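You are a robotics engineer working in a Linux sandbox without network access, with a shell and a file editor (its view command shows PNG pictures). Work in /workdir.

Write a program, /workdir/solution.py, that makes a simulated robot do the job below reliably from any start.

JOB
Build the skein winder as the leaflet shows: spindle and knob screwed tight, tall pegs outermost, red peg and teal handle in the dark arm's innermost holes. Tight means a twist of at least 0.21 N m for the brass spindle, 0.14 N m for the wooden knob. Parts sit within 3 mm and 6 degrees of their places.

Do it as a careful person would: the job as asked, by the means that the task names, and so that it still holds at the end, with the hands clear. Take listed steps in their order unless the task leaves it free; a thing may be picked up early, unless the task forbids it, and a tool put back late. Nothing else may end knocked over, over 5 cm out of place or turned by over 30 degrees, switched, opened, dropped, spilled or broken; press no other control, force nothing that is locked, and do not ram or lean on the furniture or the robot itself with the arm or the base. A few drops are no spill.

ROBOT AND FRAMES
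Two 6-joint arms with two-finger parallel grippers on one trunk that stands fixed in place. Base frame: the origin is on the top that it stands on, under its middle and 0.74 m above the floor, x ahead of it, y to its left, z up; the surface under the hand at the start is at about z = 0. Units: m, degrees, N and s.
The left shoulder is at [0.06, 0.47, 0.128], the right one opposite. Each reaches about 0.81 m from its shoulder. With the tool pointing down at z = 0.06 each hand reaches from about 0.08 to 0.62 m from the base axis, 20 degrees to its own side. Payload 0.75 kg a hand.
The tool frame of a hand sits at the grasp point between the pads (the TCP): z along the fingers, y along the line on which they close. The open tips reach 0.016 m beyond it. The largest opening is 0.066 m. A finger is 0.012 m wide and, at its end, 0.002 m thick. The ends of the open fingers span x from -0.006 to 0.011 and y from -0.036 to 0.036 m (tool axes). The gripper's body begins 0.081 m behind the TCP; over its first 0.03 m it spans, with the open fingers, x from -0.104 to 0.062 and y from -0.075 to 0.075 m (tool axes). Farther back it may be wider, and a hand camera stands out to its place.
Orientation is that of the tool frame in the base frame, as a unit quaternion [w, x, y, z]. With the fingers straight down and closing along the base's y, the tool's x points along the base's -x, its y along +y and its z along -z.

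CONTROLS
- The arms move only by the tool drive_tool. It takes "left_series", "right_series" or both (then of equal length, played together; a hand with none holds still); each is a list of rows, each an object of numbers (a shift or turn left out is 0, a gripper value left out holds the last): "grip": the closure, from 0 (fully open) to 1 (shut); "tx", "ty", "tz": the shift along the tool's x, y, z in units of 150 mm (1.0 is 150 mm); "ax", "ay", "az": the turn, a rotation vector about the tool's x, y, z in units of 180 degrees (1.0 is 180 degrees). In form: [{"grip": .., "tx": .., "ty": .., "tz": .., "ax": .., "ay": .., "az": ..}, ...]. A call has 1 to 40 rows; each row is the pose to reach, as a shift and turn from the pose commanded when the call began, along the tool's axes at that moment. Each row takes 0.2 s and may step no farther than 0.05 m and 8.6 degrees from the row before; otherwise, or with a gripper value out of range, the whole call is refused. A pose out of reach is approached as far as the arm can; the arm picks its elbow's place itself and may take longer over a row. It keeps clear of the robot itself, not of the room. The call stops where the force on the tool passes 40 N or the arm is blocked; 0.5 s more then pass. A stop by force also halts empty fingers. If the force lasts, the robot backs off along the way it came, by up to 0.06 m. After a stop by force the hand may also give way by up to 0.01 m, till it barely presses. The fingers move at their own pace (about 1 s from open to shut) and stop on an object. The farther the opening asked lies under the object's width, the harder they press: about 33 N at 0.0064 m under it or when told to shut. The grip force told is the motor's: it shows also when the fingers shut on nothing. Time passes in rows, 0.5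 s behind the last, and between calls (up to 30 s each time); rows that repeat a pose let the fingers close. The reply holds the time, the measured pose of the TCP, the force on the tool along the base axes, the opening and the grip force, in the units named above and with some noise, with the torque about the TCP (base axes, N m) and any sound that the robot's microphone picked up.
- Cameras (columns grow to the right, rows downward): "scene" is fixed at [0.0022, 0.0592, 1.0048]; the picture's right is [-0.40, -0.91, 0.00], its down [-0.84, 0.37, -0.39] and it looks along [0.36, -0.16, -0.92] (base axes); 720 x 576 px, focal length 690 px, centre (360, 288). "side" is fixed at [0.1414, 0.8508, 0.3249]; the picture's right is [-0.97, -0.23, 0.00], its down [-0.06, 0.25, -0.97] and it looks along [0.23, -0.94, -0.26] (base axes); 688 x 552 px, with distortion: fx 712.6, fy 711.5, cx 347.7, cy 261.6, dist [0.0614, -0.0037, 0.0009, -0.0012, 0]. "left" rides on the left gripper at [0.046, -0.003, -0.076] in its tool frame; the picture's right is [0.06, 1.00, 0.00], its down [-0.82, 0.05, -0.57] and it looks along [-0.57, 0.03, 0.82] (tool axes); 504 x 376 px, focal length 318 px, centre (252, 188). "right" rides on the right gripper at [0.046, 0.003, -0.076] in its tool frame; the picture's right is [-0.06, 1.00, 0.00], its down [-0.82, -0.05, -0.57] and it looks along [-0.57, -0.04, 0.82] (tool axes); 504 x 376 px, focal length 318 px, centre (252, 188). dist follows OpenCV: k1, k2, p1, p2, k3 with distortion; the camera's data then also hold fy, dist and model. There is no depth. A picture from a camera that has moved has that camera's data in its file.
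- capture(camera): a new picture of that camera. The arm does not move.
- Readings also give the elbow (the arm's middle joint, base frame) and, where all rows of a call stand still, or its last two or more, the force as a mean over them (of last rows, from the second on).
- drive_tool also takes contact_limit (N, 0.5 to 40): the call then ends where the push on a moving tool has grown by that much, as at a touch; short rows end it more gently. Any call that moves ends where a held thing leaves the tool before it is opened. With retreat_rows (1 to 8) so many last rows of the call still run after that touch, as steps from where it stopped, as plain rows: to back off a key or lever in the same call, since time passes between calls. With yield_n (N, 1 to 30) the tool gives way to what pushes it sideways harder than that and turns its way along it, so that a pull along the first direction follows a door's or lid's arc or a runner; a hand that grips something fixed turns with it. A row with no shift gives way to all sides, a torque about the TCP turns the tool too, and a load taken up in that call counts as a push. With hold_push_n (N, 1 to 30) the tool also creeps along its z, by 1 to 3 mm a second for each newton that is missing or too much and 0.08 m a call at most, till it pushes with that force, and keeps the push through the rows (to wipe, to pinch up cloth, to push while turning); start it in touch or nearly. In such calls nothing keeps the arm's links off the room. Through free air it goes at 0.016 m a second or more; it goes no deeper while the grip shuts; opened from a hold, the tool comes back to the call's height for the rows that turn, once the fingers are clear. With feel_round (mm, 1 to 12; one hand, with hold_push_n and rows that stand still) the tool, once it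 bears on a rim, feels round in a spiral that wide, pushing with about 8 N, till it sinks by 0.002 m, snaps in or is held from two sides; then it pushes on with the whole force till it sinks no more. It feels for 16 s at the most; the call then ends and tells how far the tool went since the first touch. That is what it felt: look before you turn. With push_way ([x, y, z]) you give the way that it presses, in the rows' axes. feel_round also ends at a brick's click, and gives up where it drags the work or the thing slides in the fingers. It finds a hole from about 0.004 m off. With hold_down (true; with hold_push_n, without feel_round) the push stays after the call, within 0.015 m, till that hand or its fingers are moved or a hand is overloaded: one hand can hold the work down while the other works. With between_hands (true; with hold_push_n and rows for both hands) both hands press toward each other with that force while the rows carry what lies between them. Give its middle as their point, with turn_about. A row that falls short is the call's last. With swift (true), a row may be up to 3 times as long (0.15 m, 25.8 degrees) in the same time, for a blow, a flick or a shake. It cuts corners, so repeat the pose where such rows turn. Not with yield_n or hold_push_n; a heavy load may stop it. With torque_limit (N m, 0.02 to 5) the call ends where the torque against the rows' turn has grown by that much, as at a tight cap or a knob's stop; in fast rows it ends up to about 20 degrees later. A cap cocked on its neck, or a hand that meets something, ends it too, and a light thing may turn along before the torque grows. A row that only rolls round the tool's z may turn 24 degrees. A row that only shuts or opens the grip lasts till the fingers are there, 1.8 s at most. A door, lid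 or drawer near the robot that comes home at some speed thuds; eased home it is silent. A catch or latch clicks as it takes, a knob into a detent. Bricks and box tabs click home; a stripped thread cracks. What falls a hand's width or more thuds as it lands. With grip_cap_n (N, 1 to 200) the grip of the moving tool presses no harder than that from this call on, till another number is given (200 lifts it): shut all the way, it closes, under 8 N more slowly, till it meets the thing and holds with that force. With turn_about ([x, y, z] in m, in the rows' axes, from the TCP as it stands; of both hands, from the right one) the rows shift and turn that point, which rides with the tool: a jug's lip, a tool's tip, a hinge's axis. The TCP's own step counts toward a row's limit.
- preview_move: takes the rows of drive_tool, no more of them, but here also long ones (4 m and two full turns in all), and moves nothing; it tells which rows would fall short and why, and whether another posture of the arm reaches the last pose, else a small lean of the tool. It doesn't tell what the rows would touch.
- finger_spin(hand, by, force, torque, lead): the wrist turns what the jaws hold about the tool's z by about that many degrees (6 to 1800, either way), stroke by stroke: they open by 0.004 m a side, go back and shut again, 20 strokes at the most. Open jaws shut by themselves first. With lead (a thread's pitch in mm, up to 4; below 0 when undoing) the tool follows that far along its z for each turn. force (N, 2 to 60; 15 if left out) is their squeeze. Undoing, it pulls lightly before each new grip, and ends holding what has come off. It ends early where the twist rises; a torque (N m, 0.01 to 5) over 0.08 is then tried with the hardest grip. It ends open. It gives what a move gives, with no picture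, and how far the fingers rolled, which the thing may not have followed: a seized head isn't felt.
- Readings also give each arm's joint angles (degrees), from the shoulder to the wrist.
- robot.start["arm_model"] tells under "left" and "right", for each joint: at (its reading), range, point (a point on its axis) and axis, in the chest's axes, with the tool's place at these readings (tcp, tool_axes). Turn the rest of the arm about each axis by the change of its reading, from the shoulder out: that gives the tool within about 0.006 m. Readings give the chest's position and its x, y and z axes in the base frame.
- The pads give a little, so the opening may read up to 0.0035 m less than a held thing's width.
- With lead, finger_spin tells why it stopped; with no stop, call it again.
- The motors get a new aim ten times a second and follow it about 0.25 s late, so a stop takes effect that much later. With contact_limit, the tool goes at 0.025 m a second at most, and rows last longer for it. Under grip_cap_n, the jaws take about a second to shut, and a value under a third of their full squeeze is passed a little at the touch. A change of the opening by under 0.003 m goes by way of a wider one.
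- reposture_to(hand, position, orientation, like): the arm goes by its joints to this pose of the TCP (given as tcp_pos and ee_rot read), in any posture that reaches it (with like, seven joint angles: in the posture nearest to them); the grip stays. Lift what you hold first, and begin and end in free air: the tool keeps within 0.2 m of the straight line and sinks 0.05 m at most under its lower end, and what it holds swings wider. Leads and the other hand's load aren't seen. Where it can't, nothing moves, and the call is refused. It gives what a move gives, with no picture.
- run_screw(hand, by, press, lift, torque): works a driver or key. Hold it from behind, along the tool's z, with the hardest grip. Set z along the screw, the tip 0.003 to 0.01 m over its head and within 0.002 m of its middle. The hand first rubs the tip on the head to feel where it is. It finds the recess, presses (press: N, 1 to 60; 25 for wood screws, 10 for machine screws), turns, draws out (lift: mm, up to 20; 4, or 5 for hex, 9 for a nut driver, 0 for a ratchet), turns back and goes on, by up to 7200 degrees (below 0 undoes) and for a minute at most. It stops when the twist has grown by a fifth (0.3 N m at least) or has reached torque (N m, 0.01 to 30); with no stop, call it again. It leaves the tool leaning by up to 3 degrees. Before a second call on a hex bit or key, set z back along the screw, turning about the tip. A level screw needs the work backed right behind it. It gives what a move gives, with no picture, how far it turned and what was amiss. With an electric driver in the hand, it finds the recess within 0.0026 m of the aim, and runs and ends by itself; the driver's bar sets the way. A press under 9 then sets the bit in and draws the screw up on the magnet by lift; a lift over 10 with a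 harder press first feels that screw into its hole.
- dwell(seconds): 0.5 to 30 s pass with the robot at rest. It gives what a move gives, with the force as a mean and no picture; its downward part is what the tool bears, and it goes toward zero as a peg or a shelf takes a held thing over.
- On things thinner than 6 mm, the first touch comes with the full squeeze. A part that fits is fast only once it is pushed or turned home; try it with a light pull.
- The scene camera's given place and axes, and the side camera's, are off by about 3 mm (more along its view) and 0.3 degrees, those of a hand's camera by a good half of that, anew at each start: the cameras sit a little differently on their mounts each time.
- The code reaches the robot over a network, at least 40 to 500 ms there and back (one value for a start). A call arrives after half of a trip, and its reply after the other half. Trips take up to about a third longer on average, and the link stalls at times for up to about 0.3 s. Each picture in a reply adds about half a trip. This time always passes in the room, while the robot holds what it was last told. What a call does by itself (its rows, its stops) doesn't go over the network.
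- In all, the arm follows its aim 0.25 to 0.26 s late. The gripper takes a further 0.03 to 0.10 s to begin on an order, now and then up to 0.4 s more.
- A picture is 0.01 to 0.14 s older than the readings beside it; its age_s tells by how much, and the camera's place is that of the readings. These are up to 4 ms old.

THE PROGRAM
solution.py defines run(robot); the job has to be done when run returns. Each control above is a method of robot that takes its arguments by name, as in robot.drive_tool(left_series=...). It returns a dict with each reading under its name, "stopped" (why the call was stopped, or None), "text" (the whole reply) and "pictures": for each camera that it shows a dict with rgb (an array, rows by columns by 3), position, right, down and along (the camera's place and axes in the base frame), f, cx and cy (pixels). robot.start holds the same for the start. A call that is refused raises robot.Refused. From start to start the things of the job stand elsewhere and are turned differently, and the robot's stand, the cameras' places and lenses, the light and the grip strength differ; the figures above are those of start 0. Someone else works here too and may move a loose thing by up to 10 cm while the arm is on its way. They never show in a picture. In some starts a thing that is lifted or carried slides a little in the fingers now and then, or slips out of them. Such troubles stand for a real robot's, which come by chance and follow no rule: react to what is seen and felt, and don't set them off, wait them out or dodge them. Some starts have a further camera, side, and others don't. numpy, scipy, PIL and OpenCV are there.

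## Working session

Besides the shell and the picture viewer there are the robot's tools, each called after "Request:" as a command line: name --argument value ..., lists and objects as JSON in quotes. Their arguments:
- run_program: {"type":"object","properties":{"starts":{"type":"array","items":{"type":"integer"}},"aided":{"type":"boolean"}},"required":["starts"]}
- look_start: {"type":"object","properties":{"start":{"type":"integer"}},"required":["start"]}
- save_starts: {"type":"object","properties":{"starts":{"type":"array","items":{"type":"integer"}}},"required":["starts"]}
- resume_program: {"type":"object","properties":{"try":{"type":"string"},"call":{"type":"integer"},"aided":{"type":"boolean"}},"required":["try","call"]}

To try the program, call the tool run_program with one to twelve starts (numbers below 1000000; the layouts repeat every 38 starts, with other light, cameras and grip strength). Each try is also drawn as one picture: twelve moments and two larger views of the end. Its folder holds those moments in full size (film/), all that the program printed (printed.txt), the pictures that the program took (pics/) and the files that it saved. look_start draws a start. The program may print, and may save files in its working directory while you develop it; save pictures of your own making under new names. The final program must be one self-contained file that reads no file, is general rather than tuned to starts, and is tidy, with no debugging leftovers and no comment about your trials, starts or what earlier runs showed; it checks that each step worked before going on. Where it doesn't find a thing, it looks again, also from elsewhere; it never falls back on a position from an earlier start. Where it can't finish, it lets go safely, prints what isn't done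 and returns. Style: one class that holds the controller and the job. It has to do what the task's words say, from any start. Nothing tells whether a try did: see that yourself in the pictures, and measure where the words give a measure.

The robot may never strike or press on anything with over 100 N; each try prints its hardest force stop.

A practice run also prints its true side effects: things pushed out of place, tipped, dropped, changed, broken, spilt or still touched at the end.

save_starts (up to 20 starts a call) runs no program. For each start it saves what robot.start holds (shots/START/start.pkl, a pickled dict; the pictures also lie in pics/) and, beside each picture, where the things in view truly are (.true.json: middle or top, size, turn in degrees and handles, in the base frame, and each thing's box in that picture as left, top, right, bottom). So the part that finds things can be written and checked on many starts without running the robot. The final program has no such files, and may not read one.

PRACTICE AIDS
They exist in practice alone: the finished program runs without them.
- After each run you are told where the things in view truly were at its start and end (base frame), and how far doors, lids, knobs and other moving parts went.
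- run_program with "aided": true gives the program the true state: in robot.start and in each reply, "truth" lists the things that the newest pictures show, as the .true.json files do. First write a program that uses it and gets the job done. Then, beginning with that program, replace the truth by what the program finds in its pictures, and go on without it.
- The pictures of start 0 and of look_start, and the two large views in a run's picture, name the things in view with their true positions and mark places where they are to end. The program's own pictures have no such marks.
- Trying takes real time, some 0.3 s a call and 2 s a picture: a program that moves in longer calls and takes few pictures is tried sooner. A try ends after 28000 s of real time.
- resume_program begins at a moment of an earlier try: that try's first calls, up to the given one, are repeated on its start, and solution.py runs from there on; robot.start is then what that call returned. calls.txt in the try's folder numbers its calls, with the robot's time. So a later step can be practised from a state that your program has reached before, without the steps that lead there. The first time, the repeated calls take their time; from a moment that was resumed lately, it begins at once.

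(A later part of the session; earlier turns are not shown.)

```bash
cd /workdir; cat src/b_est.py src/c_find.py
```

```text
class WinderBuilder:
    """The controller and the job."""

    def __init__(self, robot):
        self.robot = robot
        self.random = np.random.default_rng(0)
        self.reply = robot.start
        self.nodes, self.covariance = {}, np.zeros((0, 0))
        self.arms, self.neutral = {}, {}
        self.add("scene", None, camera_pose(robot.start["pictures"]["scene"]), spread((3, 3, 7), 0.35))
        for hand in HANDS:
            arm = self.arms[hand] = SimpleNamespace(holds=None, held_width=0.0, steadies=None, push=0.0,
                                                    way=np.zeros(6))
            self.read(hand)
            arm.aim = arm.reading
            camera = camera_pose(robot.start["pictures"][hand])
            arm.mount = frame(LENS[hand], arm.reading[:3, :3].T @ camera[:3, :3])
            arm.bias = frame(apply(arm.reading, LENS[hand]) - camera[:3, 3])
            self.add(hand + " base", None, frame(SHOULDER[hand]), spread(3, 0.5))
            self.add(hand + " joints", None, np.zeros(6), np.array([1.5, 1, 1.2, 4, 2, 3.5]) * DEG)
            self.add(hand + " tool", hand, np.eye(4), DRIFT)
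            self.add(hand + " camera", hand + " tool", arm.mount, spread(2.5, 0.3))
        self.start_job()

    # ------------------------------------------------------------ the filter

    def add(self, name, parent, local, sigma):
        """Enters a frame into the filter, placed in its parent's frame."""
        size = len(self.covariance)
        if name not in self.nodes:
            self.nodes[name] = SimpleNamespace(rows=slice(size, size + 6), lost=False)
            self.covariance = np.pad(self.covariance, (0, 6))
        node = self.nodes[name]
        node.parent, node.local = parent, local
        self.covariance[node.rows] = self.covariance[:, node.rows] = 0
        self.covariance[node.rows, node.rows] = np.diag(np.square(sigma))

    def locate(self, name):
        """The pose of a frame, and how it moves with the filter's errors."""
        if name is None:
            return np.eye(4), np.zeros((6, len(self.covariance)))
        if name in HANDS:
            arm, offsets = self.arms[name], self.nodes[name + " joints"]
            base, motion = self.locate(name + " base")
            frames = arm_frames(arm.joints + offsets.local)
            motion[:, offsets.rows] = adjoint(base) @ joint_twists(frames)
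            return base @ frames[-1] @ inv(frame(SHOULDER[name]) @ arm_frames(arm.joints)[-1]) @ arm.reading, motion
        node = self.nodes[name]
        pose, motion = self.locate(node.parent)
        pose = pose @ node.local
        motion[:, node.rows] = adjoint(pose)
        return pose, motion

    def pose(self, name):
        return self.locate(name)[0]

    def relative(self, viewer, name):
        (origin, origin_motion), (pose, motion) = self.locate(viewer), self.locate(name)
        return inv(origin) @ pose, adjoint(inv(pose)) @ (motion - origin_motion)

    def attach(self, name, parent):
        """From now on the frame moves with this parent."""
        node = self.nodes[name]
        node.local, motion = self.relative(parent, name)
        node.parent = parent
        across = motion @ self.covariance
        across[:, node.rows] = across @ motion.T
        self.covariance[node.rows], self.covariance[:, node.rows] = across, across.T

    def loosen(self, name, about, sigma, keep=1.0):
        """Adds doubt along the axes of the frame about, and forgets what is known along those not kept."""
        rows = self.nodes[name].rows
        change = adjoint(inv(self.pose(name)) @ about)
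        kept = change * np.asarray(keep) @ np.linalg.inv(change)
        self.covariance[rows] = kept @ self.covariance[rows]
        self.covariance[:, rows] = self.covariance[:, rows] @ kept.T
        self.covariance[rows, rows] += change * np.square(sigma) @ change.T

    def put(self, name, pose):
        node = self.nodes[name]
        node.local = inv(self.pose(node.parent)) @ pose

    def fuse(self, viewer, name, fit):
        """Updates the filter with a fitted pose of a frame as the viewer sees it."""
        before = {key: node.local for key, node in self.nodes.items()}
        error = np.zeros(len(self.covariance))
        for _ in range(3):
            pose, motion = self.relative(viewer, name)
            cross = self.covariance @ motion.T
            gain = cross @ np.linalg.inv(np.eye(6) + fit.weight @ motion @ cross)
            error = gain @ (fit.pull - fit.weight @ (twist_of(inv(fit.pose) @ pose) - motion @ error))
            for key, node in self.nodes.items():
                step = error[node.rows]
                node.local = before[key] + step if key.endswith("joints") else before[key] @ screw(step)
        self.covariance -= gain @ fit.weight @ cross.T
        self.covariance = (self.covariance + self.covariance.T) / 2

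    def surprise(self, viewer, name, fit):
        """The squared Mahalanobis distance of a fit from what the filter expects."""
        pose, motion = self.relative(viewer, name)
        doubt = motion @ self.covariance @ motion.T
        pull = fit.pull - fit.weight @ twist_of(inv(fit.pose) @ pose)
        scaled = np.linalg.solve(np.eye(6) + fit.weight @ doubt, pull)
        return scaled @ np.linalg.solve(fit.weight + np.eye(6), pull)

    def known(self, name):
        node = self.nodes.get(name)
        return name not in SHAPES or node is not None and not node.lost and self.known(node.parent)

    def parts(self):
        return [name for name in SHAPES if self.known(name)]

    # ------------------------------------------------------------ seeing

    def view_of(self, camera, picture):
        rgb = picture["rgb"].astype(np.float32)
        view = SimpleNamespace(
            camera=camera if camera == "scene" else camera + " camera", rgb=rgb, focal=picture["f"], maps={},
            centre=np.array([picture["cx"], picture["cy"]]) - 0.5, size=np.array(rgb.shape[1::-1]))
        tone = tones(cv2.GaussianBlur(rgb, (0, 0), 0.7))
        coarse = tone[::4, ::4].reshape(-1, 3)
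        plain = coarse[(np.abs(coarse[:, 1:] - self.neutral.get(camera, np.zeros(3))[1:]).max(1) < 0.25)
                       & (coarse[:, 0] > np.percentile(coarse[:, 0], 97) - 0.5)]
        if camera not in self.neutral or len(plain) > 0.15 * len(coarse):
            self.neutral[camera] = np.median(plain if len(plain) else coarse, 0)
        view.tone = tone - self.neutral[camera].astype(np.float32)
        if camera in HANDS:
            arm = self.arms[camera]
            arm.reading = arm.bias @ camera_pose(picture) @ inv(arm.mount)
            fingers = np.zeros(rgb.shape[:2], np.uint8)
            for side in FINGERS:
                for piece in FINGERS[side]:
                    points = apply(inv(self.nodes[view.camera].local), piece.points + [0, side * arm.opening / 2, 0])
                    pixels = project(view, np.maximum(points, [-1, -1, 0.008]))
                    cv2.fillConvexPoly(fingers, cv2.convexHull(pixels.astype(np.int32)), 1)
            near = cv2.dilate(fingers, np.ones((25, 25)))
            blind = (fingers & (colour_match(view.tone - np.float32([0.5, 0, 0]), "robot") > 0.4)
                     | near & (colour_match(view.tone + np.float32([0.35, 0, 0]), "robot") > 0.4))
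        else:
            blind = cv2.morphologyEx((colour_match(view.tone, "robot") > 0.4).astype(np.uint8), cv2.MORPH_OPEN,
                                     np.ones((7, 7)))
        view.blind = cv2.dilate(blind, np.ones((5, 5))).astype(np.float32)
        return view

    def edge_map(self, view, blur):
        """The picture's structure tensor at one scale."""
        if blur not in view.maps:
            smooth = cv2.GaussianBlur(contrast(view.rgb), (0, 0), blur)
            dx, dy = (cv2.Sobel(smooth, -1, *order) * (blur / 3) for order in ((1, 0), (0, 1)))
            tensor = np.dstack([(dx * dx).sum(2), 2 * (dx * dy).sum(2), (dy * dy).sum(2)])
            view.maps[blur] = tensor * (cv2.GaussianBlur(view.blind, (0, 0), blur / 2) < 0.1)[..., None]
        return view.maps[blur]

    def colour_map(self, view, colour, blur=0):
        if (colour, blur) not in view.maps:
            if blur:
                match = cv2.GaussianBlur(self.colour_map(view, colour), (0, 0), blur)
            elif colour == "print":
                darker = cv2.morphologyEx(view.tone[..., 0], cv2.MORPH_BLACKHAT, np.ones((31, 31)))
                match = np.clip(darker / 0.2 - 0.4, 0, 1) * (1 - view.blind)
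            elif colour == "brass":
                match = np.maximum(colour_match(view.tone, colour), colour_match(view.tone, "glint"))
            else:
                match = colour_match(view.tone, colour)
            view.maps[colour, blur] = match
        return view.maps[colour, blur]

    def in_sight(self, view, name, pose, others):
        """The outline and core points of a part that the picture should show, or None if they are too few."""
        shape, eye = SHAPES[name], inv(pose)[:3, 3]
        edge, tangents = outline_points(shape, eye, max(np.linalg.norm(eye) * 4 / view.focal, MM))
        points = np.vstack([edge, shape.core])
        seen = apply(pose, points)
        pixels = project(view, seen)
        on_edge = np.arange(len(points)) < len(edge)
        front = ~on_edge
        front[on_edge] = ~hidden_by(shape, eye, edge)
        shown = front & (seen[:, 2] > 0.03) & (np.minimum(pixels, view.size - 1 - pixels).min(1) > 3)
        shown &= sample(view.blind, np.clip(pixels, -9, 9999)) < 0.01
        for other, place in others.items():
            if other != name and shown.any():
                rays = seen[shown] / np.linalg.norm(seen[shown], axis=1)[:, None]
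                size = SHAPES[other].end + SHAPES[other].side + SHAPES[other].top
                if np.linalg.norm(np.cross(rays, place[:3, 3]), axis=1).min() < size:
                    shown[shown] = ~hidden_by(SHAPES[other], inv(place)[:3, 3], apply(inv(place), seen[shown]))
        chosen = np.flatnonzero(shown & on_edge)
        chosen = chosen[np.unique(np.floor(pixels[chosen] / 2) @ [1, 1000], return_index=True)[1]]
        if len(chosen) < 10:
            return None
        ways = project(view, apply(pose, edge[chosen] + 1e-4 * tangents[chosen])) - pixels[chosen]
        normals = ways[:, ::-1] * [-1, 1] / (np.linalg.norm(ways, axis=1)[:, None] + 1e-12)
        return SimpleNamespace(points=edge[chosen], pixels=pixels[chosen], normals=normals,
                               core=points[shown & ~on_edge], share=shown[on_edge].sum() / front[on_edge].sum())

    def search(self, view, name, pose, doubt, sight):
        """Coarse to fine search, within the doubt, for the pose at which edges and colour match best."""
        thin = slice(None, None, len(sight.points) // 120 + 1)
        points, normals = np.vstack([sight.points[thin], sight.core]), sight.normals[thin]
        values, vectors = np.linalg.eigh(doubt)
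        root = vectors * np.sqrt(np.maximum(values, 0))
        motion = pixel_motion(view, pose, points).reshape(-1, 6) @ root
        values, vectors = np.linalg.eigh(motion.T @ motion / len(points))
        root, reach = root @ vectors, np.sqrt(np.maximum(values, 1e-9))
        facing = np.c_[normals[:, 0] ** 2, normals[:, 0] * normals[:, 1], normals[:, 1] ** 2].astype(np.float32)
        best, width = np.zeros((1, 6)), np.full(6, 1.3)
        for blur in (8, 4, 2, 1):
            if reach.max() < blur * 1.2 or blur > max(np.ptp(sight.pixels, axis=0).min() / 5, 2):
                continue
            tried = np.vstack([best, best[self.random.integers(len(best), size=900)]
                               + self.random.normal(size=(900, 6)) * width])
            twists = tried @ root.T
            moved = points @ Rotation.from_rotvec(twists[:, 3:]).as_matrix().transpose(0, 2, 1) + twists[:, None, :3]
            pixels = np.clip(project(view, apply(pose, moved)), -9, 9999)
            edges = (sample(self.edge_map(view, blur), pixels[:, :len(normals)]) * facing).sum(2)
            edges = np.sqrt(np.maximum(edges, 0)) * FAINT.get(name, 1)
            score = np.minimum(edges / 0.3, 1).mean(1) - 0.004 * (tried ** 2).sum(1)
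            if len(sight.core):
                colours = sample(self.colour_map(view, SHAPES[name].colour, blur), pixels[:, len(normals):], 0.3)
                score += 0.5 * colours.mean(1)
            best, width = tried[np.argsort(-score)[:25]], np.minimum(0.8 * blur / reach, 0.6)
        return pose @ screw(root @ best[0])

    def fit(self, view, name, expected, doubt, others):
        """Fits a part's outline to a picture, starting from a pose expected with this covariance."""
        sight = self.in_sight(view, name, expected, others)
        if sight is None:
            return None
        pose = self.search(view, name, expected, doubt, sight)
        for reach in (4, 3, 2):
            sight = self.in_sight(view, name, pose, others)
            if sight is None:
                return None
            offsets, clear = find_edges(view, sight.pixels, sight.normals, reach, FAINT.get(name, 1))
            motion = np.einsum("ni,nij->nj", sight.normals, pixel_motion(view, pose, sight.points))
            away, step = twist_of(inv(expected) @ pose), np.zeros(6)
            for softness in (reach / 2, reach / 4, reach / 5, reach / 5):
                trust = clear / (1 + ((offsets - motion @ step) / softness) ** 2) / (0.25 + len(offsets) / 250)
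                weight, pull = motion.T * trust @ motion, motion.T * trust @ offsets
                step = np.linalg.solve(np.eye(6) + doubt @ weight, doubt @ pull - away)
            pose = pose @ screw(step)
        middle = sight.points.mean(0)
        ray = np.r_[middle - inv(pose)[:3, 3], 0, 0, 0] * 0.1 * MM / np.linalg.norm(sight.points.std(0))
        change = adjoint(frame(middle))
        floor = change * spread(0.08 + 0.3 * np.linalg.norm(pose[:3, 3]), 0.12) ** 2 @ change.T + np.outer(ray, ray)
        damp = np.linalg.inv(np.eye(6) + weight @ floor)
        edges = (clear * np.exp(-0.5 * ((offsets - motion @ step) / 0.6) ** 2)).mean()
        colours = self.colour_map(view, SHAPES[name].colour)
        colour = sample(colours, project(view, apply(pose, sight.core))).mean() if len(sight.core) else 0.4
        edges *= 1.25 if name == "spindle" else 1
        return SimpleNamespace(pose=pose, weight=damp @ weight, pull=damp @ (pull - weight @ step), edges=edges,
                               colour=colour, count=len(offsets), share=sight.share,
                               score=edges * min(1, 0.2 + 2 * colour if name in WASHERS else 0.65 + colour))

    def others_in(self, view):
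        camera = inv(self.pose(view.camera))
        return {name: camera @ self.pose(name) for name in self.parts()}

    def track(self, view, name, boldness=1.0):
        """Updates a part from a picture: True if it is seen, False if it is missing, None if out of sight."""
        known = self.covariance.copy()
        self.shake(name, boldness)
        expected, motion = self.relative(view.camera, name)
        doubt, self.covariance = motion @ self.covariance @ motion.T, known
        fit = self.fit(view, name, expected, doubt, self.others_in(view))
        self.noted(view, name, fit)
        if fit is None or fit.share < 0.15 and fit.count < (20 if fit.score > 0.75 else 40):
            return None
        moved = self.surprise(view.camera, name, fit) > 16
        if fit.score < GOOD_FIT + 0.15 * moved - 0.12 * bool(self.holder_of(name)):
            return False if fit.share > 0.4 else None
        if moved:
            self.shake(name, 2 * boldness)
        self.fuse(view.camera, name, fit)
        return True

    def noted(self, view, name, fit):
        pass

    def shake(self, name, boldness=1.0):
        """Allows for the ways in which a part, and all that it rests on, can get out of place unnoticed."""
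        node, pose = self.nodes[name], self.pose(name)
        if node.parent is None:
            self.loosen(name, frame(pose[:3, 3]), spread((2, 2, 0), (0, 0, 1.5)) * boldness)
        elif node.parent.endswith("tool"):
            self.loosen(name, self.pose(node.parent), spread((1.5, 0, 2), (0.3, 2, 0.3)) * boldness)
        else:
            self.loosen(name, pose, spread(0.2, np.array([1, 1, 3]) * boldness if name == "pale arm" else 0.25))
            self.shake(node.parent, boldness)

    def take_in(self, view):
        """Updates all parts that a picture shows, the largest first; tells which of them were seen."""
        others = self.others_in(view)
        sights = {name: self.in_sight(view, name, pose, others) for name, pose in others.items() if name != "leaflet"}
        names = sorted((name for name in sights if sights[name]), key=lambda name: -len(sights[name].points))
        seen = {name: self.track(view, name) for name in names}
        if any(seen.values()):
            seen.update({name: self.track(view, name) for name in names if seen[name] is False})
        return seen

    def look(self, camera):
        view = self.view_of(camera, self.robot.capture(camera=camera)["pictures"][camera])
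        view.seen = self.take_in(view)
        return view

    def read(self, hand):
        arm, (w, x, y, z) = self.arms[hand], self.reply[hand + "_ee_rot"]
        arm.reading = frame(self.reply[hand + "_tcp_pos"], Rotation.from_quat([x, y, z, w]).as_matrix())
        arm.joints = np.delete(self.reply[hand + "_joint angles"], 2) * DEG * JOINT_SIGN[hand]
        arm.opening = self.reply[hand + "_gripper_width"]

    def drift(self, hand, distance):
        """The arm's unexplained error changes as the arm moves."""
        node, kept = self.nodes[hand + " tool"], np.exp(-distance / 0.2)
        node.local = screw(twist_of(node.local) * kept)
        self.loosen(hand + " tool", self.pose(hand + " tool"), DRIFT * np.sqrt(1 - kept ** 2), kept)


    # ------------------------------------------------------------ finding things anew

    def covered(self, view, names):
        """The pixels that these parts fill."""
        mask, others = np.zeros(view.blind.shape, np.uint8), self.others_in(view)
        for name in names:
            cloud = SHAPES[name].cloud
            seen = apply(others[name], cloud if SHAPES[name].profile is not None
                         else np.vstack([cloud, cloud * [1, 1, 0]]))
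            seen = seen[seen[:, 2] > 0.02]
            if len(seen):
                cv2.fillConvexPoly(mask, cv2.convexHull(project(view, seen).round().astype(np.int32)), 1)
        return cv2.dilate(mask, np.ones((3, 3)))

    def free_colour(self, view, name):
        """Where the part's colour shows and no other known part accounts for it.

        The board has the colour of the tall pegs, so a lost one is sought there last."""
        on_board = name not in (*BARS, *TALL_PEGS) or name in TALL_PEGS and name in self.elusive
        known = [other for other in self.parts() if other != name and not (other == "board" and on_board)]
        return self.colour_map(view, SHAPES[name].colour) * (1 - self.covered(view, known))

    def strange(self, view, name):
        """Where the picture shows neither the table nor another known part."""
        known = [other for other in self.parts() if other != name]
        return (1 - self.colour_map(view, "table")) * (1 - self.covered(view, known))

    def large_guesses(self, view, name, floor):
        """The likeliest poses of a bar, the board or the leaflet, by colour inside and none around."""
        shape, camera, sheet = SHAPES[name], inv(self.pose(view.camera)), name == "leaflet"
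        match = cv2.GaussianBlur(self.free_colour(view, name), (0, 0), 3 if sheet else 1)
        places = grid((*TABLE[0], floor), (*TABLE[1], floor), 0.012 if sheet else 0.006)
        if not sheet:
            middle = project(view, apply(camera, places + [0, 0, shape.top]))
            places = places[sample(cv2.dilate(match, np.ones((5, 5))), np.clip(middle[:, None], -9, 9999))[:, 0] > 0.4]
        core, found = shape.core[::len(shape.core) // 30 + 1], []
        for yaw in np.arange(-9, 10, 3) * DEG if sheet else np.arange(-90, 90, 3) * DEG:
            rest = turn("z", yaw) @ shape.rests[0]
            points = apply(camera, places)[:, None] + apply(rest, np.vstack([core, shape.halo])) @ camera[:3, :3].T
            if len(places):
                values = sample(match, np.clip(project(view, points), -9, 9999), 0.1)
                score = values[:, :len(core)].mean(1) - values[:, len(core):].mean(1)
                found += [(score[k], frame(places[k]) @ rest) for k in np.argsort(-score)[:30]]
        guesses = []
        for score, pose in sorted(found, key=lambda item: -item[0]):
            if score > 0.1 and all(np.linalg.norm((pose - other)[:3, 3]) > 0.025 for other in guesses):
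                guesses.append(pose)
        return guesses[:10] * 4 if sheet else guesses[:4] * 2

    def small_guesses(self, view, name):
        """Poses in which a small part might rest, at the likeliest spots of its colour."""
        shape, camera = SHAPES[name], self.pose(view.camera)
        match, middle = self.free_colour(view, name), shape.core.mean(0)
        size = max(shape.side, shape.top / 6) * view.focal / camera[2, 3]
        if name == "knob":
            darker = cv2.morphologyEx(view.tone[..., 0], cv2.MORPH_BLACKHAT, np.ones((int(3 * size) | 1,) * 2))
            match = match * np.clip(darker / 0.3, 0, 1)
        around = np.maximum(match, self.strange(view, name))
        spots = cv2.GaussianBlur(match, (0, 0), 0.5 * size) - cv2.GaussianBlur(around, (0, 0), 1.8 * size)
        pixels = peaks(spots, 40, int(3 * size) | 1)
        places = back_project(view, camera, pixels, middle[2])
        inside = ((places[:, :2] > TABLE[0]) & (places[:, :2] < TABLE[1])).all(1)
        guesses = []
        for pixel in pixels[inside][:5 if name == "knob" else 3]:
            for rest in shape.rests:
                for yaw in np.arange(0, 360, 360 if abs(rest[2, 2]) > 0.9 else 30) * DEG:
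                    pose = turn("z", yaw) @ rest
                    centre = apply(pose, middle)
                    floor = self.floor_at(back_project(view, camera, pixel[None], centre[2] + 0.018)[0])
                    place = back_project(view, camera, pixel[None], centre[2] + floor)[0]
                    guesses.append(shift(*(place - centre)[:2], floor) @ pose)
        return guesses

    def floor_at(self, point):
        if "board" not in self.parts():
            return 0.0
        x, y, _ = np.abs(apply(inv(self.pose("board")), point))
        return SHAPES["board"].top if x < SHAPES["board"].end and y < SHAPES["board"].side else 0.0

    def seek(self, view, name, floor=0.0):
        """The best fit of a part that may rest anywhere in the picture, or None."""
        shape = SHAPES[name]
        large = shape.profile is None
        camera, motion = self.locate(view.camera)
        others, best = self.others_in(view), None
        match = self.free_colour(view, name) if large else self.strange(view, name)
        guesses = self.large_guesses(view, name, floor) if large else self.small_guesses(view, name)
        stocked = name in self.nodes and self.nodes[name].parent == "board"
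        if stocked or not large and self.known(name) and self.nodes[name].parent is None:
            guesses.insert(0, self.pose(name))
        for count, pose in enumerate(guesses):
            if large and name in self.nodes and self.pose(name)[:3, 0] @ pose[:3, 0] < 0:
                pose = pose @ turn("z", np.pi)
            about = frame(apply(pose, shape.core.mean(0)))
            reach = max(3, 0.08 * shape.top / MM)
            sigma = spread((6, 6, 0.1), (0.05, 0.05, 2)) if large else spread((reach, reach, 0.2), (0.3, 0.3, 12))
            if name == "leaflet":
                sigma = spread((8, 8, 3), (0.5, 2, 2))
            change, shake = adjoint(inv(pose) @ about) * sigma, adjoint(inv(pose)) @ motion
            fit = self.fit(view, name, inv(camera) @ pose, change @ change.T + shake @ self.covariance @ shake.T,
                           others)
            if fit is None or fit.share < 0.4:
                continue
            hull = cv2.convexHull(project(view, apply(fit.pose, shape.cloud)).round().astype(np.int32))
            inside = cv2.fillConvexPoly(np.zeros(match.shape, np.uint8), hull, 1)
            ring = cv2.dilate(inside, np.ones((11, 11))) > cv2.dilate(inside, np.ones((3, 3)))
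            likeness = min(1, 0.3 + fit.colour) * (1 - 0.8 * match[ring].mean())
            fit.merit = fit.edges * (fit.edges ** 3 if name == "leaflet" else likeness)
            fit.merit *= 0.8 ** sum(np.linalg.norm((about - spot)[:2, 3]) < 0.015 for spot in self.mirages[name])
            self.noted(view, name, fit)
            if fit.merit > (best.merit if best else GOOD_FIT - 0.05):
                best, fit.guess, fit.about, fit.sigma = fit, pose, about, sigma
                fit.parent = "board" if stocked and count == 0 else None
        return best

    def find(self, view, name):
        """Enters a part anew if the picture shows it anywhere."""
        fit = self.seek(view, name)
        if fit:
            self.add(name, fit.parent, inv(self.pose(fit.parent)) @ fit.guess, np.zeros(6))
            self.nodes[name].lost = False
            self.loosen(name, fit.about, fit.sigma * [2, 2, 1, 1, 1, 1])
            self.fuse(view.camera, name, fit)
        return bool(fit)

    def lose(self, name):
        """The part is not where it was thought to be; what looked like it there counts less from now on."""
        self.nodes[name].lost = True
        self.mirages[name].append(frame(self.middle_of(name)))

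    def middle_of(self, name):
        return apply(self.pose(name), SHAPES[name].core.mean(0))

    def find_winder(self, view):
        """Finds the winder by its uppermost bar, if it is not where it was."""
        top = [name for name in self.built if name in BARS][-1]
        if view.seen.get(top) is not False:
            return
        was, self.nodes["foot"].lost = self.pose(top), True
        fit = self.seek(view, top, was[2, 3])
        self.nodes["foot"].lost = False
        if fit:
            now = self.pose(view.camera) @ fit.pose
            spun = turn("z", heading(now[:3, 0]) - heading(was[:3, 0]))
            if "pale arm" in self.built and np.linalg.norm((now - was)[:2, 3]) < 0.015:
                self.add("pale arm", "spindle", spun @ self.nodes["pale arm"].local, spread(0.3, (1, 1, 2)))
                spun = np.eye(4)
            moved = shift(*now[:2, 3]) @ spun @ shift(*-was[:2, 3])
            self.add("foot", None, moved @ self.pose("foot"), spread((4, 4, 0.1), (0.05, 0.05, 2)))
            view.seen = self.take_in(view)

    def stock_board(self, view):
        """Enters the washers and tall pegs, which stand at the board's two ends."""
        white, seen = self.colour_map(view, "white", 1), inv(self.pose(view.camera)) @ self.pose("board")
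        washers = np.array(list(WASHERS.values())) * MM
        ends = [sample(white, project(view, apply(seen, washers * [way, 1, 1] + [0, 0.008, 0.003]))).sum()
                for way in (1, -1)]
        if ends[1] > ends[0]:
            self.add("board", None, self.pose("board") @ turn("z", np.pi), spread((4, 4, 0.1), (0.05, 0.05, 1)))
        for name, place in {**WASHERS, **TALL_PEGS}.items():
            self.add(name, "board", frame(np.array(place) * MM), spread(0.5, 0.5))

    def find_all(self, view):
        """Searches a picture for every thing whose place is not known; tells which are still missing."""
        for name in ("leaflet", "board") + BARS[::-1] + tuple(WASHERS) + tuple(TALL_PEGS) + SMALL_PARTS:
            new = name not in self.nodes
            if name not in (*WASHERS, *TALL_PEGS) if new else self.nodes[name].lost:
                if self.find(view, name) and new and name == "board":
                    self.stock_board(view)

    def map_clutter(self, view):
        """Points on the things that are no part of the job: each as tall as the scene picture allows."""
        grey = cv2.GaussianBlur(view.tone[..., 0], (0, 0), 1.2)
        marked = (cv2.morphologyEx(grey, cv2.MORPH_GRADIENT, np.ones((3, 3))) > 0.09)
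        marked = (marked | (self.colour_map(view, "table") < 0.3)).astype(np.uint8)
        pixels = np.argwhere(view.blind)
        robot = pixels[back_project(view, self.pose("scene"), pixels[:, ::-1], 0)[:, 0] < BACK_OF_TABLE]
        explained = self.covered(view, self.parts())
        explained[tuple(robot.T)] = 1
        marked[cv2.dilate(explained, np.ones((13, 13))) > 0] = 0
        for operation, size in ((cv2.MORPH_CLOSE, 21), (cv2.MORPH_OPEN, 13)):
            marked = cv2.morphologyEx(marked, operation, cv2.getStructuringElement(cv2.MORPH_ELLIPSE, (size, size)))
        points = grid((0.1, -0.56, 0), (0.74, 0.56, 0), 0.012)[:, None] + np.outer(np.arange(10) * 0.02, [0, 0, 1])
        pixels = np.clip(project(view, apply(inv(self.pose("scene")), points)), 0, view.size - 1)
        filled = np.logical_and.accumulate(sample(marked, pixels) > 0, 1)
        self.clutter = points[filled & (points[..., 2] < np.where(points[..., 0] > BACK_OF_TABLE, 0.19, 0.07))]
```

```bash
cd /workdir; cat src/d_move.py
```

```text
    # ------------------------------------------------------------ moving

    def tool(self, hand):
        return self.pose(hand + " tool")

    def joints_for(self, hand, tool):
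        """The true joint angles at which the tool has this pose."""
        return arm_joints(inv(self.pose(hand + " base")) @ tool @ inv(self.nodes[hand + " tool"].local))

    def digest(self, hand, reply, aim):
        """Takes in a reply.  The downward push is read from the shoulder's torque, less its friction.

        After a stop the robot has made the measured pose its commanded one."""
        arm, self.reply = self.arms[hand], reply
        before = arm.reading
        for side in HANDS:
            self.read(side)
        moved = twist_of(inv(before) @ arm.reading)
        self.drift(hand, np.linalg.norm(moved[:3]) + 0.1 * np.linalg.norm(moved[3:]))
        wrist, force = arm_frames(arm.joints)[4][:3, 3], np.array(reply[hand + "_ft_force"])
        lever = np.hypot(*wrist[:2])
        arm.push = force[2] - (force[:2] @ wrist[:2] * wrist[2] / lever + SHOULDER_FRICTION) / lever
        self.halted = reply["stopped"] or "out of reach" in reply["text"] and "it is out of reach"
        if self.halted:
            aim, arm.way = arm.reading, np.zeros(6)
        arm.aim = aim
        if arm.holds and arm.opening < arm.held_width - 0.007:
            name, arm.holds = arm.holds, None
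            self.attach(name, None)
            self.nodes[name].lost, self.last_seen[name] = True, self.middle_of(name)
            raise Setback(f"the {name} is not in the hand")

    def drive(self, hand, aims, step=0.035, rest=0, grip=None, **options):
        """Drives through commanded poses in short rows; tells whether it got through."""
        arm = self.arms[hand]
        rows = []
        for start, end in itertools.pairwise([arm.aim, *aims]):
            way = twist_of(inv(start) @ end)
            count = int(max(np.linalg.norm(way[:3]) / step, np.linalg.norm(way[3:]) / (8 * DEG))) + 1
            rows += [blend(start, end, (k + 1) / count) for k in range(count)]
        rows += rows[-1:] * rest
        while rows:
            twists = [twist_of(inv(arm.aim) @ row) for row in rows[:40]]
            count = next((k for k, twist in enumerate(twists) if np.linalg.norm(twist[3:]) > 2.6), len(twists))
            series = [dict(zip(("tx", "ty", "tz", "ax", "ay", "az"), (twist / ROW_UNITS).tolist()),
                           **({} if grip is None else {"grip": grip})) for twist in twists[:count]]
            self.digest(hand, self.robot.drive_tool(**{hand + "_series": series}, **options), rows[count - 1])
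            if self.halted:
                return False
            rows = rows[count:]
        return True

    def follow(self, hand, path, kick=0.4, gain=1.0, **options):
        """Takes the true tool along a path of joint angles, allowing for the joints' friction."""
        arm = self.arms[hand]
        last = self.joints_for(hand, self.tool(hand))
        aim, aims = arm_joints(inv(frame(SHOULDER[hand])) @ arm.aim), []
        for joints in path:
            change = wrap(joints - last)
            way = np.where(np.abs(change) > 0.03 * DEG, np.sign(change), arm.way)
            aim = aim + gain * change + (way - arm.way) * DEAD_BAND * kick
            aim[2] = max(aim[2], 16 * DEG)
            arm.way, last = way, joints
            aims.append(frame(SHOULDER[hand]) @ arm_frames(aim)[-1])
        return self.drive(hand, aims, **options)

    def line(self, hand, goal, step=0.02, **options):
        """Moves the tool straight to a pose."""
        start = self.tool(hand)
        way = twist_of(inv(start) @ goal)
        count = int(max(np.linalg.norm(way[:3]) / step, np.linalg.norm(way[3:]) / (5 * DEG))) + 1
        return self.follow(hand, [self.joints_for(hand, blend(start, goal, (k + 1) / count)) for k in range(count)],
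                           **options)

    def settle(self, hand, goal, point=(0, 0, 0), within=0.5 * MM, height=1.5 * MM, tries=10):
        """Corrects the tool until a point that it carries is where it would be at the goal."""
        for attempt in range(tries + 1):
            tool = self.tool(hand)
            miss = apply(goal, point) - apply(tool, point)
            askew = np.linalg.norm(twist_of(inv(tool) @ goal)[3:])
            if np.hypot(*miss[:2]) < within and abs(miss[2]) < height and askew < within / MM * 1.2 * DEG:
                return True
            if attempt < tries:
                self.follow(hand, [self.joints_for(hand, goal)], kick=0.33 * 0.9 ** attempt)
        return False

    def turns_to(self, hand, goal, point):
        """Turns of four joints that take a carried point to its place at the goal, and how far each moves it.

        Waist and wrist see to the sideways miss and the heading, the shoulder to the height."""
        tool = self.tool(hand)
        spot = apply(tool, point)
        twists = self.locate(hand)[1][:, self.nodes[hand + " joints"].rows]
        effects = np.vstack([twists[:3] + np.cross(twists[3:].T, spot).T, twists[5] * 0.04])
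        miss = np.r_[apply(goal, point) - spot, twist_of(goal @ inv(tool))[5] * 0.04]
        levers = np.linalg.norm(effects, axis=0)
        third = max((4, 3, 2), key=lambda k: abs(np.linalg.det(effects[:, [0, 1, k, 5]])) / levers[k] * (k + 4))
        turns = np.zeros(6)
        turns[[0, 1, third, 5]] = np.linalg.solve(effects[:, [0, 1, third, 5]], miss)
        return turns, np.abs(turns) * levers

    def trim(self, hand, goal, point, within=0.45 * MM, tries=8):
        """Sets waist and wrist so that the shoulder alone, which spoils no aim, can finish the move."""
        for _ in range(tries):
            turns, ways = self.turns_to(hand, goal, point)
            wanted = (ways > within) & (np.arange(6) != 1)
            joints = self.joints_for(hand, self.tool(hand)) + turns * wanted
            if not wanted.any() or not self.follow(hand, [joints], kick=0.1, gain=0.8):
                return

    def dip(self, hand, distance, step=0.004):
        """Lowers the command by the shoulder alone."""
        arm = self.arms[hand]
        aim = arm_joints(inv(frame(SHOULDER[hand])) @ arm.aim)
        aim[1] += distance / np.hypot(*(arm.reading[:3, 3] - SHOULDER[hand])[:2])
        arm.way = np.where(np.arange(6) == 1, float(distance > 0), arm.way)
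        self.drive(hand, [frame(SHOULDER[hand]) @ arm_frames(aim)[-1]], step=step)

    def bear(self, hand, force):
        """Presses down with about this force; a little below zero takes the weight off."""
        for _ in range(int(4 + abs(force) / 5)):
            missing = force - self.arms[hand].push
            if abs(missing) < 1.8:
                return
            self.dip(hand, np.clip(missing / STIFFNESS, -0.008, 0.004))

    def set_fingers(self, hand, opening):
        grip = float(np.clip(1 - opening / FULL_OPENING, 0, 1))
        self.drive(hand, [self.arms[hand].aim], rest=1, grip=grip)

    # ------------------------------------------------------------ keeping clear

    def things(self, skip):
        """Points on the furniture and on all parts but these."""
        return np.vstack([self.fixtures, self.clutter]
                         + [apply(self.pose(name), SHAPES[name].cloud) for name in self.parts() if name not in skip])

    def body_of(self, hand, tool):
        """Points on the hand and its forearm at a tool pose."""
        wrist = self.pose(hand + " base") @ arm_frames(self.joints_for(hand, tool))[3]
        return np.vstack([apply(wrist, FOREARM_CLOUD), apply(tool, HAND_CLOUD)])

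    def obstacles(self, hand, skip=()):
        """Points on everything that this hand and its load must not touch; an idle hand can make way."""
        other, points = OTHER[hand], self.things({*skip, self.arms[hand].holds})
        busy = self.arms[other].holds or self.arms[other].steadies
        return np.vstack([points, self.body_of(other, self.tool(other))]) if busy else points

    def reach(self, hand, tool):
        """The joint angles for a tool pose, or None if the arm cannot take it with room to spare."""
        joints, (low, high) = self.joints_for(hand, tool), JOINT_RANGE + self.nodes[hand + " joints"].local
        return None if (joints < low).any() or (joints > high).any() or self.elbow_out(hand, joints) else joints

    @staticmethod
    def elbow_out(hand, joints):
        """Whether the upper arm leans out over the side of the table."""
        return np.sin(joints[1]) * np.sin(joints[0]) * np.sign(SHOULDER[hand][1]) > 0.22

    def clearance(self, tool, opening, points, load=None):
        """The room around the hand; the fingers and the load, given as (shape, pose in the tool), need less."""
        local = apply(inv(tool), points)
        local = local[((local - [0, 0, -0.07]) ** 2).sum(1) < 0.26 ** 2]
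        palm = apply(tool, np.vstack([piece.points for piece in PALM]))
        room = [0.06, palm[:, 2].min(), palm[:, 1].min() - TABLE[0][1] + 0.01]
        if len(local):
            room += [distance_to(piece, local) for piece in PALM]
            room += [distance_to(piece, local - [0, side * opening / 2, 0]) + 0.008
                     for side in FINGERS for piece in FINGERS[side]]
        if load:
            shape, place = load
            body = apply(tool @ place, shape.box.points)
            room += [distance_to(shape.box, apply(inv(tool @ place), points)) + 0.008, body[:, 1].min() - TABLE[0][1]]
        return min(room)

    def forearm_room(self, hand, joints, points):
        """The room around the forearm at these joint angles."""
        x, y, z = apply(inv(self.pose(hand + " base") @ arm_frames(joints)[3]), points).T
        return np.sqrt((x - np.clip(x, -FOREARM, 0)) ** 2 + y ** 2 + z ** 2).min() - FOREARM_RADIUS

    def load_of(self, hand):
        name = self.arms[hand].holds
        return name and (SHAPES[name], self.nodes[name].local)

    def lowest(self, hand, tool):
        """The height of the lowest point of the fingers and their load."""
        load = self.load_of(hand)
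        below = [apply(tool @ load[1], load[0].box.points)[:, 2].min()] if load else []
        return min([*apply(tool, TIP_EDGE)[:, 2], *below])

    def raised(self, hand, tool, rise):
        """The tool lifted, and drawn in or let out as far as the arm's reach demands."""
        outward = np.r_[(tool[:3, 3] - SHOULDER[hand])[:2], 0]
        outward /= np.linalg.norm(outward)
        for move in sorted(np.arange(-0.16, 0.17, 0.02), key=abs):
            pose = frame(outward * move + [0, 0, rise]) @ tool
            if self.reach(hand, pose) is not None:
                return pose
        return shift(z=rise) @ tool

    def route(self, hand, goal, rises, swing):
        """Joint angles for the legs up, across and down; swing pushes the middle of the way outward."""
        start = self.tool(hand)
        tops = [self.raised(hand, pose, rise) for pose, rise in zip((start, goal), rises)]
        up, down = ([self.joints_for(hand, blend(low, top, share))
                     for share in np.linspace(0, 1, int(np.ceil(rise / 0.025)) + 1)]
                    for low, top, rise in zip((start, goal), tops, rises))
        first, last = up[-1], down[-1]
        shares = np.linspace(0, 1, int(np.max(np.abs(last - first) * [0.5, 0.5, 0.4, 0.2, 0.2, 0.2]) / 0.025) + 3)
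        across = [first + (last - first) * s + swing * np.sin(np.pi * s) * np.array([0, 1, -1.3, 0, 0.3, 0])
                  for s in shares[1:]]
        bounds = np.vstack([up[0], down[0], JOINT_RANGE + self.nodes[hand + " joints"].local])
        return [[np.clip(joints, bounds.min(0), bounds.max(0)) for joints in leg]
                for leg in (up[1:], across, down[::-1] if rises[1] else [])]

    def plan_way(self, hand, goal, openings):
        """The lowest way to a pose in free air that keeps well clear of everything, with the openings on its legs."""
        points = np.vstack([self.things([self.arms[hand].holds]), self.body_of(OTHER[hand], self.tool(OTHER[hand]))])
        base, ends, load = self.pose(hand + " base"), (self.tool(hand), goal), self.load_of(hand)

        def shortfall(joints, opening):
            tool = base @ arm_frames(joints)[-1]
            room = min(self.clearance(tool, opening, points, load), self.lowest(hand, tool) + 0.008,
                       self.forearm_room(hand, joints, points))
            return max(AMPLE_ROOM - room, 0.03 * self.elbow_out(hand, joints)) ** 2

        best, floors = None, [self.lowest(hand, pose) for pose in ends]
        for level, swing in itertools.product(min(floors) + np.arange(0, 0.25, 0.03), (0, 0.25, -0.25)):
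            legs = self.route(hand, goal, [max(level - floor, 0) for floor in floors], swing)
            up, across, down = (sum(shortfall(joints, opening) for joints in leg)
                                for leg, opening in zip(legs, openings))
            cost = across + 0.1 * (up + down)
            if best is None or cost < 0.9 * best[0]:
                best = cost, legs, across
            if across < (2 * MM) ** 2:
                break
        if best[2] > 0.012 ** 2: self.step_note("way %.0f" % (best[2] ** 0.5 / MM), hand, None)
        return best[1]

    def travel(self, hand, goal, opening=FULL_OPENING):
        """Takes the tool to a pose in free air; an empty hand sets its fingers once it has risen."""
        arm = self.arms[hand]
        opening = arm.opening if arm.holds else opening
        for _ in range(3):
            up, across, down = self.plan_way(hand, goal, (arm.opening, opening, opening))
            legs = [(up + across, None), (down, None)]
            if not arm.holds and abs(opening - arm.opening) > 0.003:
                legs[:1] = (up, None), (across, 1 - opening / FULL_OPENING)
            if all(self.follow(hand, leg, rest=1, grip=grip) for leg, grip in legs if leg):
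                self.settle(hand, goal, within=3 * MM, height=4 * MM, tries=2)
                return
            if self.reply["stopped"]:
                break
        raise Setback(f"the {hand} arm was stopped on its way: {self.halted}")

    def park(self, hand):
        goal = pointing(SHOULDER[hand] + [0.2, 0.03, 0.14], 0)
        if np.linalg.norm((self.tool(hand) - goal)[:3, 3]) > 0.03:
            self.travel(hand, goal)

    def park_both(self):
        for hand in HANDS:
            self.park(hand)

    def view_from(self, hand, point, distance, swivel=0.0, lean=10 * DEG):
        """Takes a picture of a point from about this distance, with the wrist turned about this way."""
        outward, points, best = heading(point - SHOULDER[hand]), self.obstacles(hand), None
        ray = np.array([-0.36, 0, 0.93])
        for yaw, tilt, more in itertools.product(np.arange(-120, 121, 30) * DEG, np.arange(-15, 61, 15) * DEG,
                                                 (0, 0.05, 0.1, 0.17)):
            cost = abs(yaw - swivel) * 0.5 + abs(tilt - lean) + 6 * more
            tool = pointing(point, outward + yaw, tilt) @ frame(-ray * (distance + more) - LENS[hand])
            if (best is None or cost < best[0]) and self.reach(hand, tool) is not None:
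                room = min(self.clearance(tool, FULL_OPENING, points, self.load_of(hand)), self.lowest(hand, tool))
                if min(room, self.forearm_room(hand, self.joints_for(hand, tool), points)) > AMPLE_ROOM:
                    best = cost, tool
        if best is None:
            return None
        self.travel(hand, best[1])
        return self.look(hand)
```

```bash
cd /workdir; sed -n 1,235p src/e_skill.py
```

```text
    # ------------------------------------------------------------ picking

    def stance(self, hand, tool, opening, points, load=None):
        """The cost of working at a tool pose and of rising from it, infinite if that cannot be done."""
        leeway = 0.008 if self.arms[hand].holds else 0
        upright = tool[2, 2] < -0.45 and apply(tool, TIP_EDGE)[:, 2].min() > -leeway
        joints = self.reach(hand, tool) if upright else None
        if joints is None or self.reach(hand, shift(z=0.055 if load else 0.025) @ tool) is None:
            return np.inf
        poses = [tool, shift(z=0.04) @ tool] + [tool @ shift(z=-0.028)] * bool(tool[2, 2] > -0.9)
        room = min(self.forearm_room(hand, joints, points),
                   *(self.clearance(pose, opening, points, load) for pose in poses))
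        if room < 0.006 - leeway:
            return np.inf
        return (3 * max(0, 1 - room / AMPLE_ROOM) ** 2 + 0.25 * abs(joints[5]) + 0.2 * abs(joints[3])
                + 2 * max(0, 0.6 - joints[4]) + 4 * max(0, 1 - joints[2]) + 0.5 * (1 + tool[2, 2]))

    def spins(self, hand, name, pose, hold, points, opening, carried):
        """The turns that leave a part looking the same, as (cost, angle): the one that suits the arm best first."""
        angles = np.arange(0, 360, 15) * DEG
        if name in BARS or name in WASHERS and self.nodes[name].parent == "board" and not carried:
            angles = np.add.outer((0, np.pi), (0,) if name in BARS else np.arange(-30, 31, 15) * DEG).ravel()
        elif abs(pose[2, 2]) < 0.7:
            angles = heading(pose[2]) - heading(hold[:3, 1]) + np.array([-1, 1]) * np.pi / 2
        load = (SHAPES[name], inv(hold)) if carried else None
        stiff = 0.4 * (carried and name in PEGS)
        return sorted((self.stance(hand, pose @ turn("z", angle) @ hold, opening, points, load)
                       + stiff * abs(np.sin(angle)), angle) for angle in angles)

    def spins_for(self, hand, step):
        """The turns of the held part at its place, the best first."""
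        name, points = step.part, self.obstacles(hand, self.bed_of(step))
        return self.spins(hand, name, self.pose(step.on) @ step.place, inv(self.nodes[name].local), points,
                          2 * SHAPES[name].side + NARROW_GAP, True)

    def holder_of(self, name):
        return next((hand for hand in HANDS if self.nodes[name].parent == hand + " tool"), None)

    def target(self, step):
        """Where the part is to end, also if what bears it is not in place yet."""
        bearer = next((other for other in self.steps if other.part == step.on and step.on not in self.built), None)
        return (self.target(bearer) if bearer else self.pose(step.on)) @ step.place

    def plan_pick(self, step):
        """The hand, grasp (in the part's frame) and opening that suit both picking the part up and putting it in."""
        name, target = step.part, self.target(step)
        if hand := self.holder_of(name):
            return SimpleNamespace(cost=self.spins_for(hand, step)[0][0], hand=hand, grasp=None)
        best, width, parent = SimpleNamespace(cost=np.inf), 2 * SHAPES[name].side, self.nodes[name].parent
        from_above = step.on and (name == "knob" or name == "spindle" and parent == step.on)
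        droops = name in TALL_PEGS and self.pose(name)[2, 2] < 0.7
        for hand in HANDS:
            here = self.obstacles(hand, [name, *(self.bed_of(step) if parent in self.built else [])])
            there = self.obstacles(hand, [name, *self.bed_of(step)])
            holds = enumerate(holds_on(name)[:1 if from_above else None])
            for gap, (kind, (cost, hold)) in itertools.product((WIDE_GAP, NARROW_GAP), holds):
                cost += 1.5 * (gap == NARROW_GAP) + max(self.tries[name, hand, kind] - 1, 0)
                cost += 5 * (droops and hold[2, 3] > 0.08)
                if cost < best.cost:
                    pick, spin = self.spins(hand, name, self.pose(name), hold, here, width + gap, False)[0]
                    cost += pick
                if cost < best.cost:
                    cost += self.spins(hand, name, target, hold, there, width + NARROW_GAP, True)[0][0]
                if cost < best.cost:
                    best = SimpleNamespace(cost=cost, hand=hand, kind=kind, grasp=turn("z", spin) @ hold,
                                           opening=width + gap)
        return best

    def confirm(self, hand, name):
        """Makes sure by a picture that a part is where the plan has it."""
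        view = self.look(hand)
        if not view.seen.get(name) and not self.track(view, name, 3):
            self.lose(name)
            raise Setback(f"the {name} is not where it was")
        self.last_seen[name] = self.middle_of(name)

    def close_in(self, hand, goal, stages):
        """Brings the open fingers toward a grasp, along the tool's axis."""
        for away in stages:
            self.line(hand, goal @ shift(z=-away), step=0.006)
            self.settle(hand, goal @ shift(z=-away), within=2 * MM, height=1.5 * MM + away / 4, tries=3)

    def close_on(self, hand, goal, stages):
        self.close_in(hand, goal, stages)
        self.trim(hand, shift(z=(self.tool(hand) - goal)[2, 3]) @ goal, [0, 0, 0.008])
        self.set_fingers(hand, 0)

    def grip(self, name, plan):
        hand, grasp = plan.hand, plan.grasp
        self.tries[name, hand, plan.kind] += 1
        self.park(OTHER[hand])
        back = self.pose(name) @ grasp @ shift(z=-0.055)
        if self.reach(hand, back) is None or self.clearance(back, FULL_OPENING, self.obstacles(hand)) < 0.012:
            back = self.raised(hand, self.pose(name) @ grasp, 0.04)
        self.travel(hand, back)
        self.confirm(hand, name)
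        self.set_fingers(hand, plan.opening)
        self.close_in(hand, self.pose(name) @ grasp, (0.028,))
        self.confirm(hand, name)
        self.close_on(hand, self.pose(name) @ grasp, (0.012, 0))
        self.take_hold(hand, name, grasp)

    def take_hold(self, hand, name, grasp):
        """The shut fingers have centred the part and squared it to themselves."""
        arm = self.arms[hand]
        if not -0.0075 < arm.opening - 2 * SHAPES[name].side < 0.003:
            self.shake(name, 3)
            raise Setback(f"the fingers missed the {name}")
        arm.holds, arm.held_width = name, arm.opening
        self.attach(name, hand + " tool")
        node = self.nodes[name]
        across = node.local[:3, :3] @ grasp[:3, 1]
        node.local = screw(np.r_[0, 0, 0, np.cross(across, [0, 1, 0])]) @ node.local
        node.local = shift(y=-apply(node.local, grasp[:3, 3])[1]) @ node.local
        self.loosen(name, self.tool(hand), spread((0.4, 0.15, 0.5), (0.4, 0.6, 0.3)), keep=(1, 0, 1, 0, 1, 0))

    def lift(self, hand, height):
        """Raises the hand, straight up as far as the arm allows."""
        start = self.tool(hand)
        poses = [self.raised(hand, start, rise) for rise in np.linspace(0, height, int(height / 0.008) + 2)[1:]]
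        self.follow(hand, [self.joints_for(hand, pose) for pose in poses], step=0.01, rest=1)

    # ------------------------------------------------------------ placing

    def goal_for(self, step, lift=0.0, aside=(0, 0)):
        """The tool pose that puts the held part so far above its place."""
        return self.pose(step.on) @ shift(*aside, lift) @ step.place @ step.spin @ inv(self.nodes[step.part].local)

    def height_of(self, step):
        return (self.pose(step.part) - self.pose(step.on) @ step.place)[2, 3]

    def carry(self, hand, step):
        """Brings the held part over its place, turned as suits the arm."""
        if not self.arms[OTHER[hand]].steadies:
            cost, spin = self.spins_for(hand, step)[0]
            if np.isinf(cost):
                raise Setback(f"there is no room for the {step.part}")
            step.spin = turn("z", spin)
        self.travel(hand, self.goal_for(step, step.gate + 0.03))

    def bed_of(self, step):
        """The parts that the hand may come close to in this step."""
        return [name for name in self.built if name not in PEGS and step.on]

    def sink(self, hand, step, force, spot, lowest):
        """Lowers the held part to a height or until it bears with this force; keeps it on aim while it is free."""
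        arm = self.arms[hand]
        for count in range(30):
            height = self.height_of(step)
            if count == 0 or height > step.gate + 0.002 and abs(arm.push) < TOUCH and step.on:
                self.trim(hand, self.goal_for(step, min(height, step.gate), spot), self.nodes[step.part].local[:3, 3])
            if arm.push > force and count or self.height_of(step) < lowest + MM:
                return
            if height > step.gate - 0.003 or arm.push > TOUCH or step.part in PEGS:
                self.dip(hand, 0.002 if abs(arm.push) < TOUCH else 0.003)
            else:
                self.line(hand, shift(z=-0.004) @ self.tool(hand), step=0.002, kick=0)

    def sits(self, step, height):
        """Whether the part is upright at its place and at most so far above it."""
        name = step.part
        pose, place = self.pose(name), self.pose(step.on) @ step.place
        aside, tilt = 1.5 if name == "knob" else 3.5, 9
        if name in PEGS:
            aside, tilt = (10, 9) if self.holder_of(name) else (3.5, 6)
        return (self.height_of(step) < height and np.hypot(*(pose - place)[:2, 3]) < aside * MM
                and pose[:3, 2] @ place[:3, 2] > np.cos(tilt * DEG))

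    def peek(self, hand, step):
        """Looks at the spindle from one side, as the pale arm in the hand hides it from straight above."""
        points, arm = self.obstacles(hand, self.bed_of(step)), self.arms[hand]
        above = self.goal_for(step, step.gate + 0.025)
        sides = [pose for y in (-0.04, 0.04) if self.reach(hand, pose := above @ shift(-0.02, y)) is not None]
        self.line(hand, max(sides, key=lambda pose: self.clearance(pose, arm.opening, points, self.load_of(hand)),
                            default=above))
        seen = self.sight_joint(hand, step)
        self.line(hand, self.goal_for(step, step.gate + 0.025))
        return seen

    def hover(self, hand, step):
        """Holds the part just over its place, by pictures of both."""
        if self.height_of(step) < step.gate + 0.005:
            self.bear(hand, SLACK)
            self.lift(hand, step.gate + 0.018 - self.height_of(step))
        peeked = step.part == "pale arm" and self.peek(hand, step)
        if not peeked and self.sight_joint(hand, step) is False:
            raise Setback("the winder is not where it was")
        self.line(hand, self.goal_for(step, step.gate + 0.008), step=0.004)
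        if not self.sight_joint(hand, step, 0.1 if peeked else 1) and step.on and not peeked:
            raise Setback("the winder cannot be seen")
        self.step_note("hover", hand, step)

    def seat(self, hand, step):
        """Lowers the held part into its place; where it bears on a rim, tries again and then the spots around."""
        name = step.part
        for attempt, spot in enumerate(SEARCH):
            if self.height_of(step) > step.gate - 0.004 or attempt % (5 if name in WASHERS else 3) == 0:
                self.hover(hand, step)
            self.sink(hand, step, min(5 + attempt, 10), spot, 0.001 if name in PEGS and step.on else -0.006)
            self.step_note("sunk", hand, step)
            if step.on is None:
                return
            if self.arms[hand].push > 1.5:
                self.bear(hand, 1.5)
            self.sight_joint(hand, step)
            self.step_note("seen", hand, step)
            if self.sits(step, step.snug + attempt * MM * (0.6 if name in WASHERS else 0.4 * (name in BARS))):
                return
        raise Setback(f"the {name} does not go in")

    def sight_joint(self, hand, step, boldness=1.0):
        """Takes a picture of the held part and of the work under it: True if that is seen, False if it is missing."""
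        if step.on:
            self.shake(step.on, 1.5 if step.part in PEGS else boldness)
        view = self.look(hand)
        if view.seen.get(step.part) is False and not any(self.track(view, step.part, bold) for bold in (4, 8, 16)):
            if step.on and self.height_of(step) > step.gate + 0.015:
                raise Setback(f"the {step.part} has slipped in the fingers")
        bars = [name for name in self.built[::-1] if name in BARS and step.on]
        if any(view.seen.get(name) or self.track(view, name, 4 * boldness) for name in bars):
            return True
        return False if False in map(view.seen.get, bars) else None

    def step_note(self, *a):
        pass

    def let_go(self, hand, step):
        """Takes the weight off the held part and opens the fingers as far as there is room."""
        name, width = step.part, 2 * SHAPES[step.part].side
        if name not in PEGS or step.on is None:
            self.bear(hand, SLACK)
        tool, points = self.tool(hand), self.obstacles(hand, self.bed_of(step))
        gap = next((gap for gap in (0.03, WIDE_GAP) if self.clearance(tool, width + gap, points) > 0.012), NARROW_GAP)
        self.attach(name, step.on)
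```

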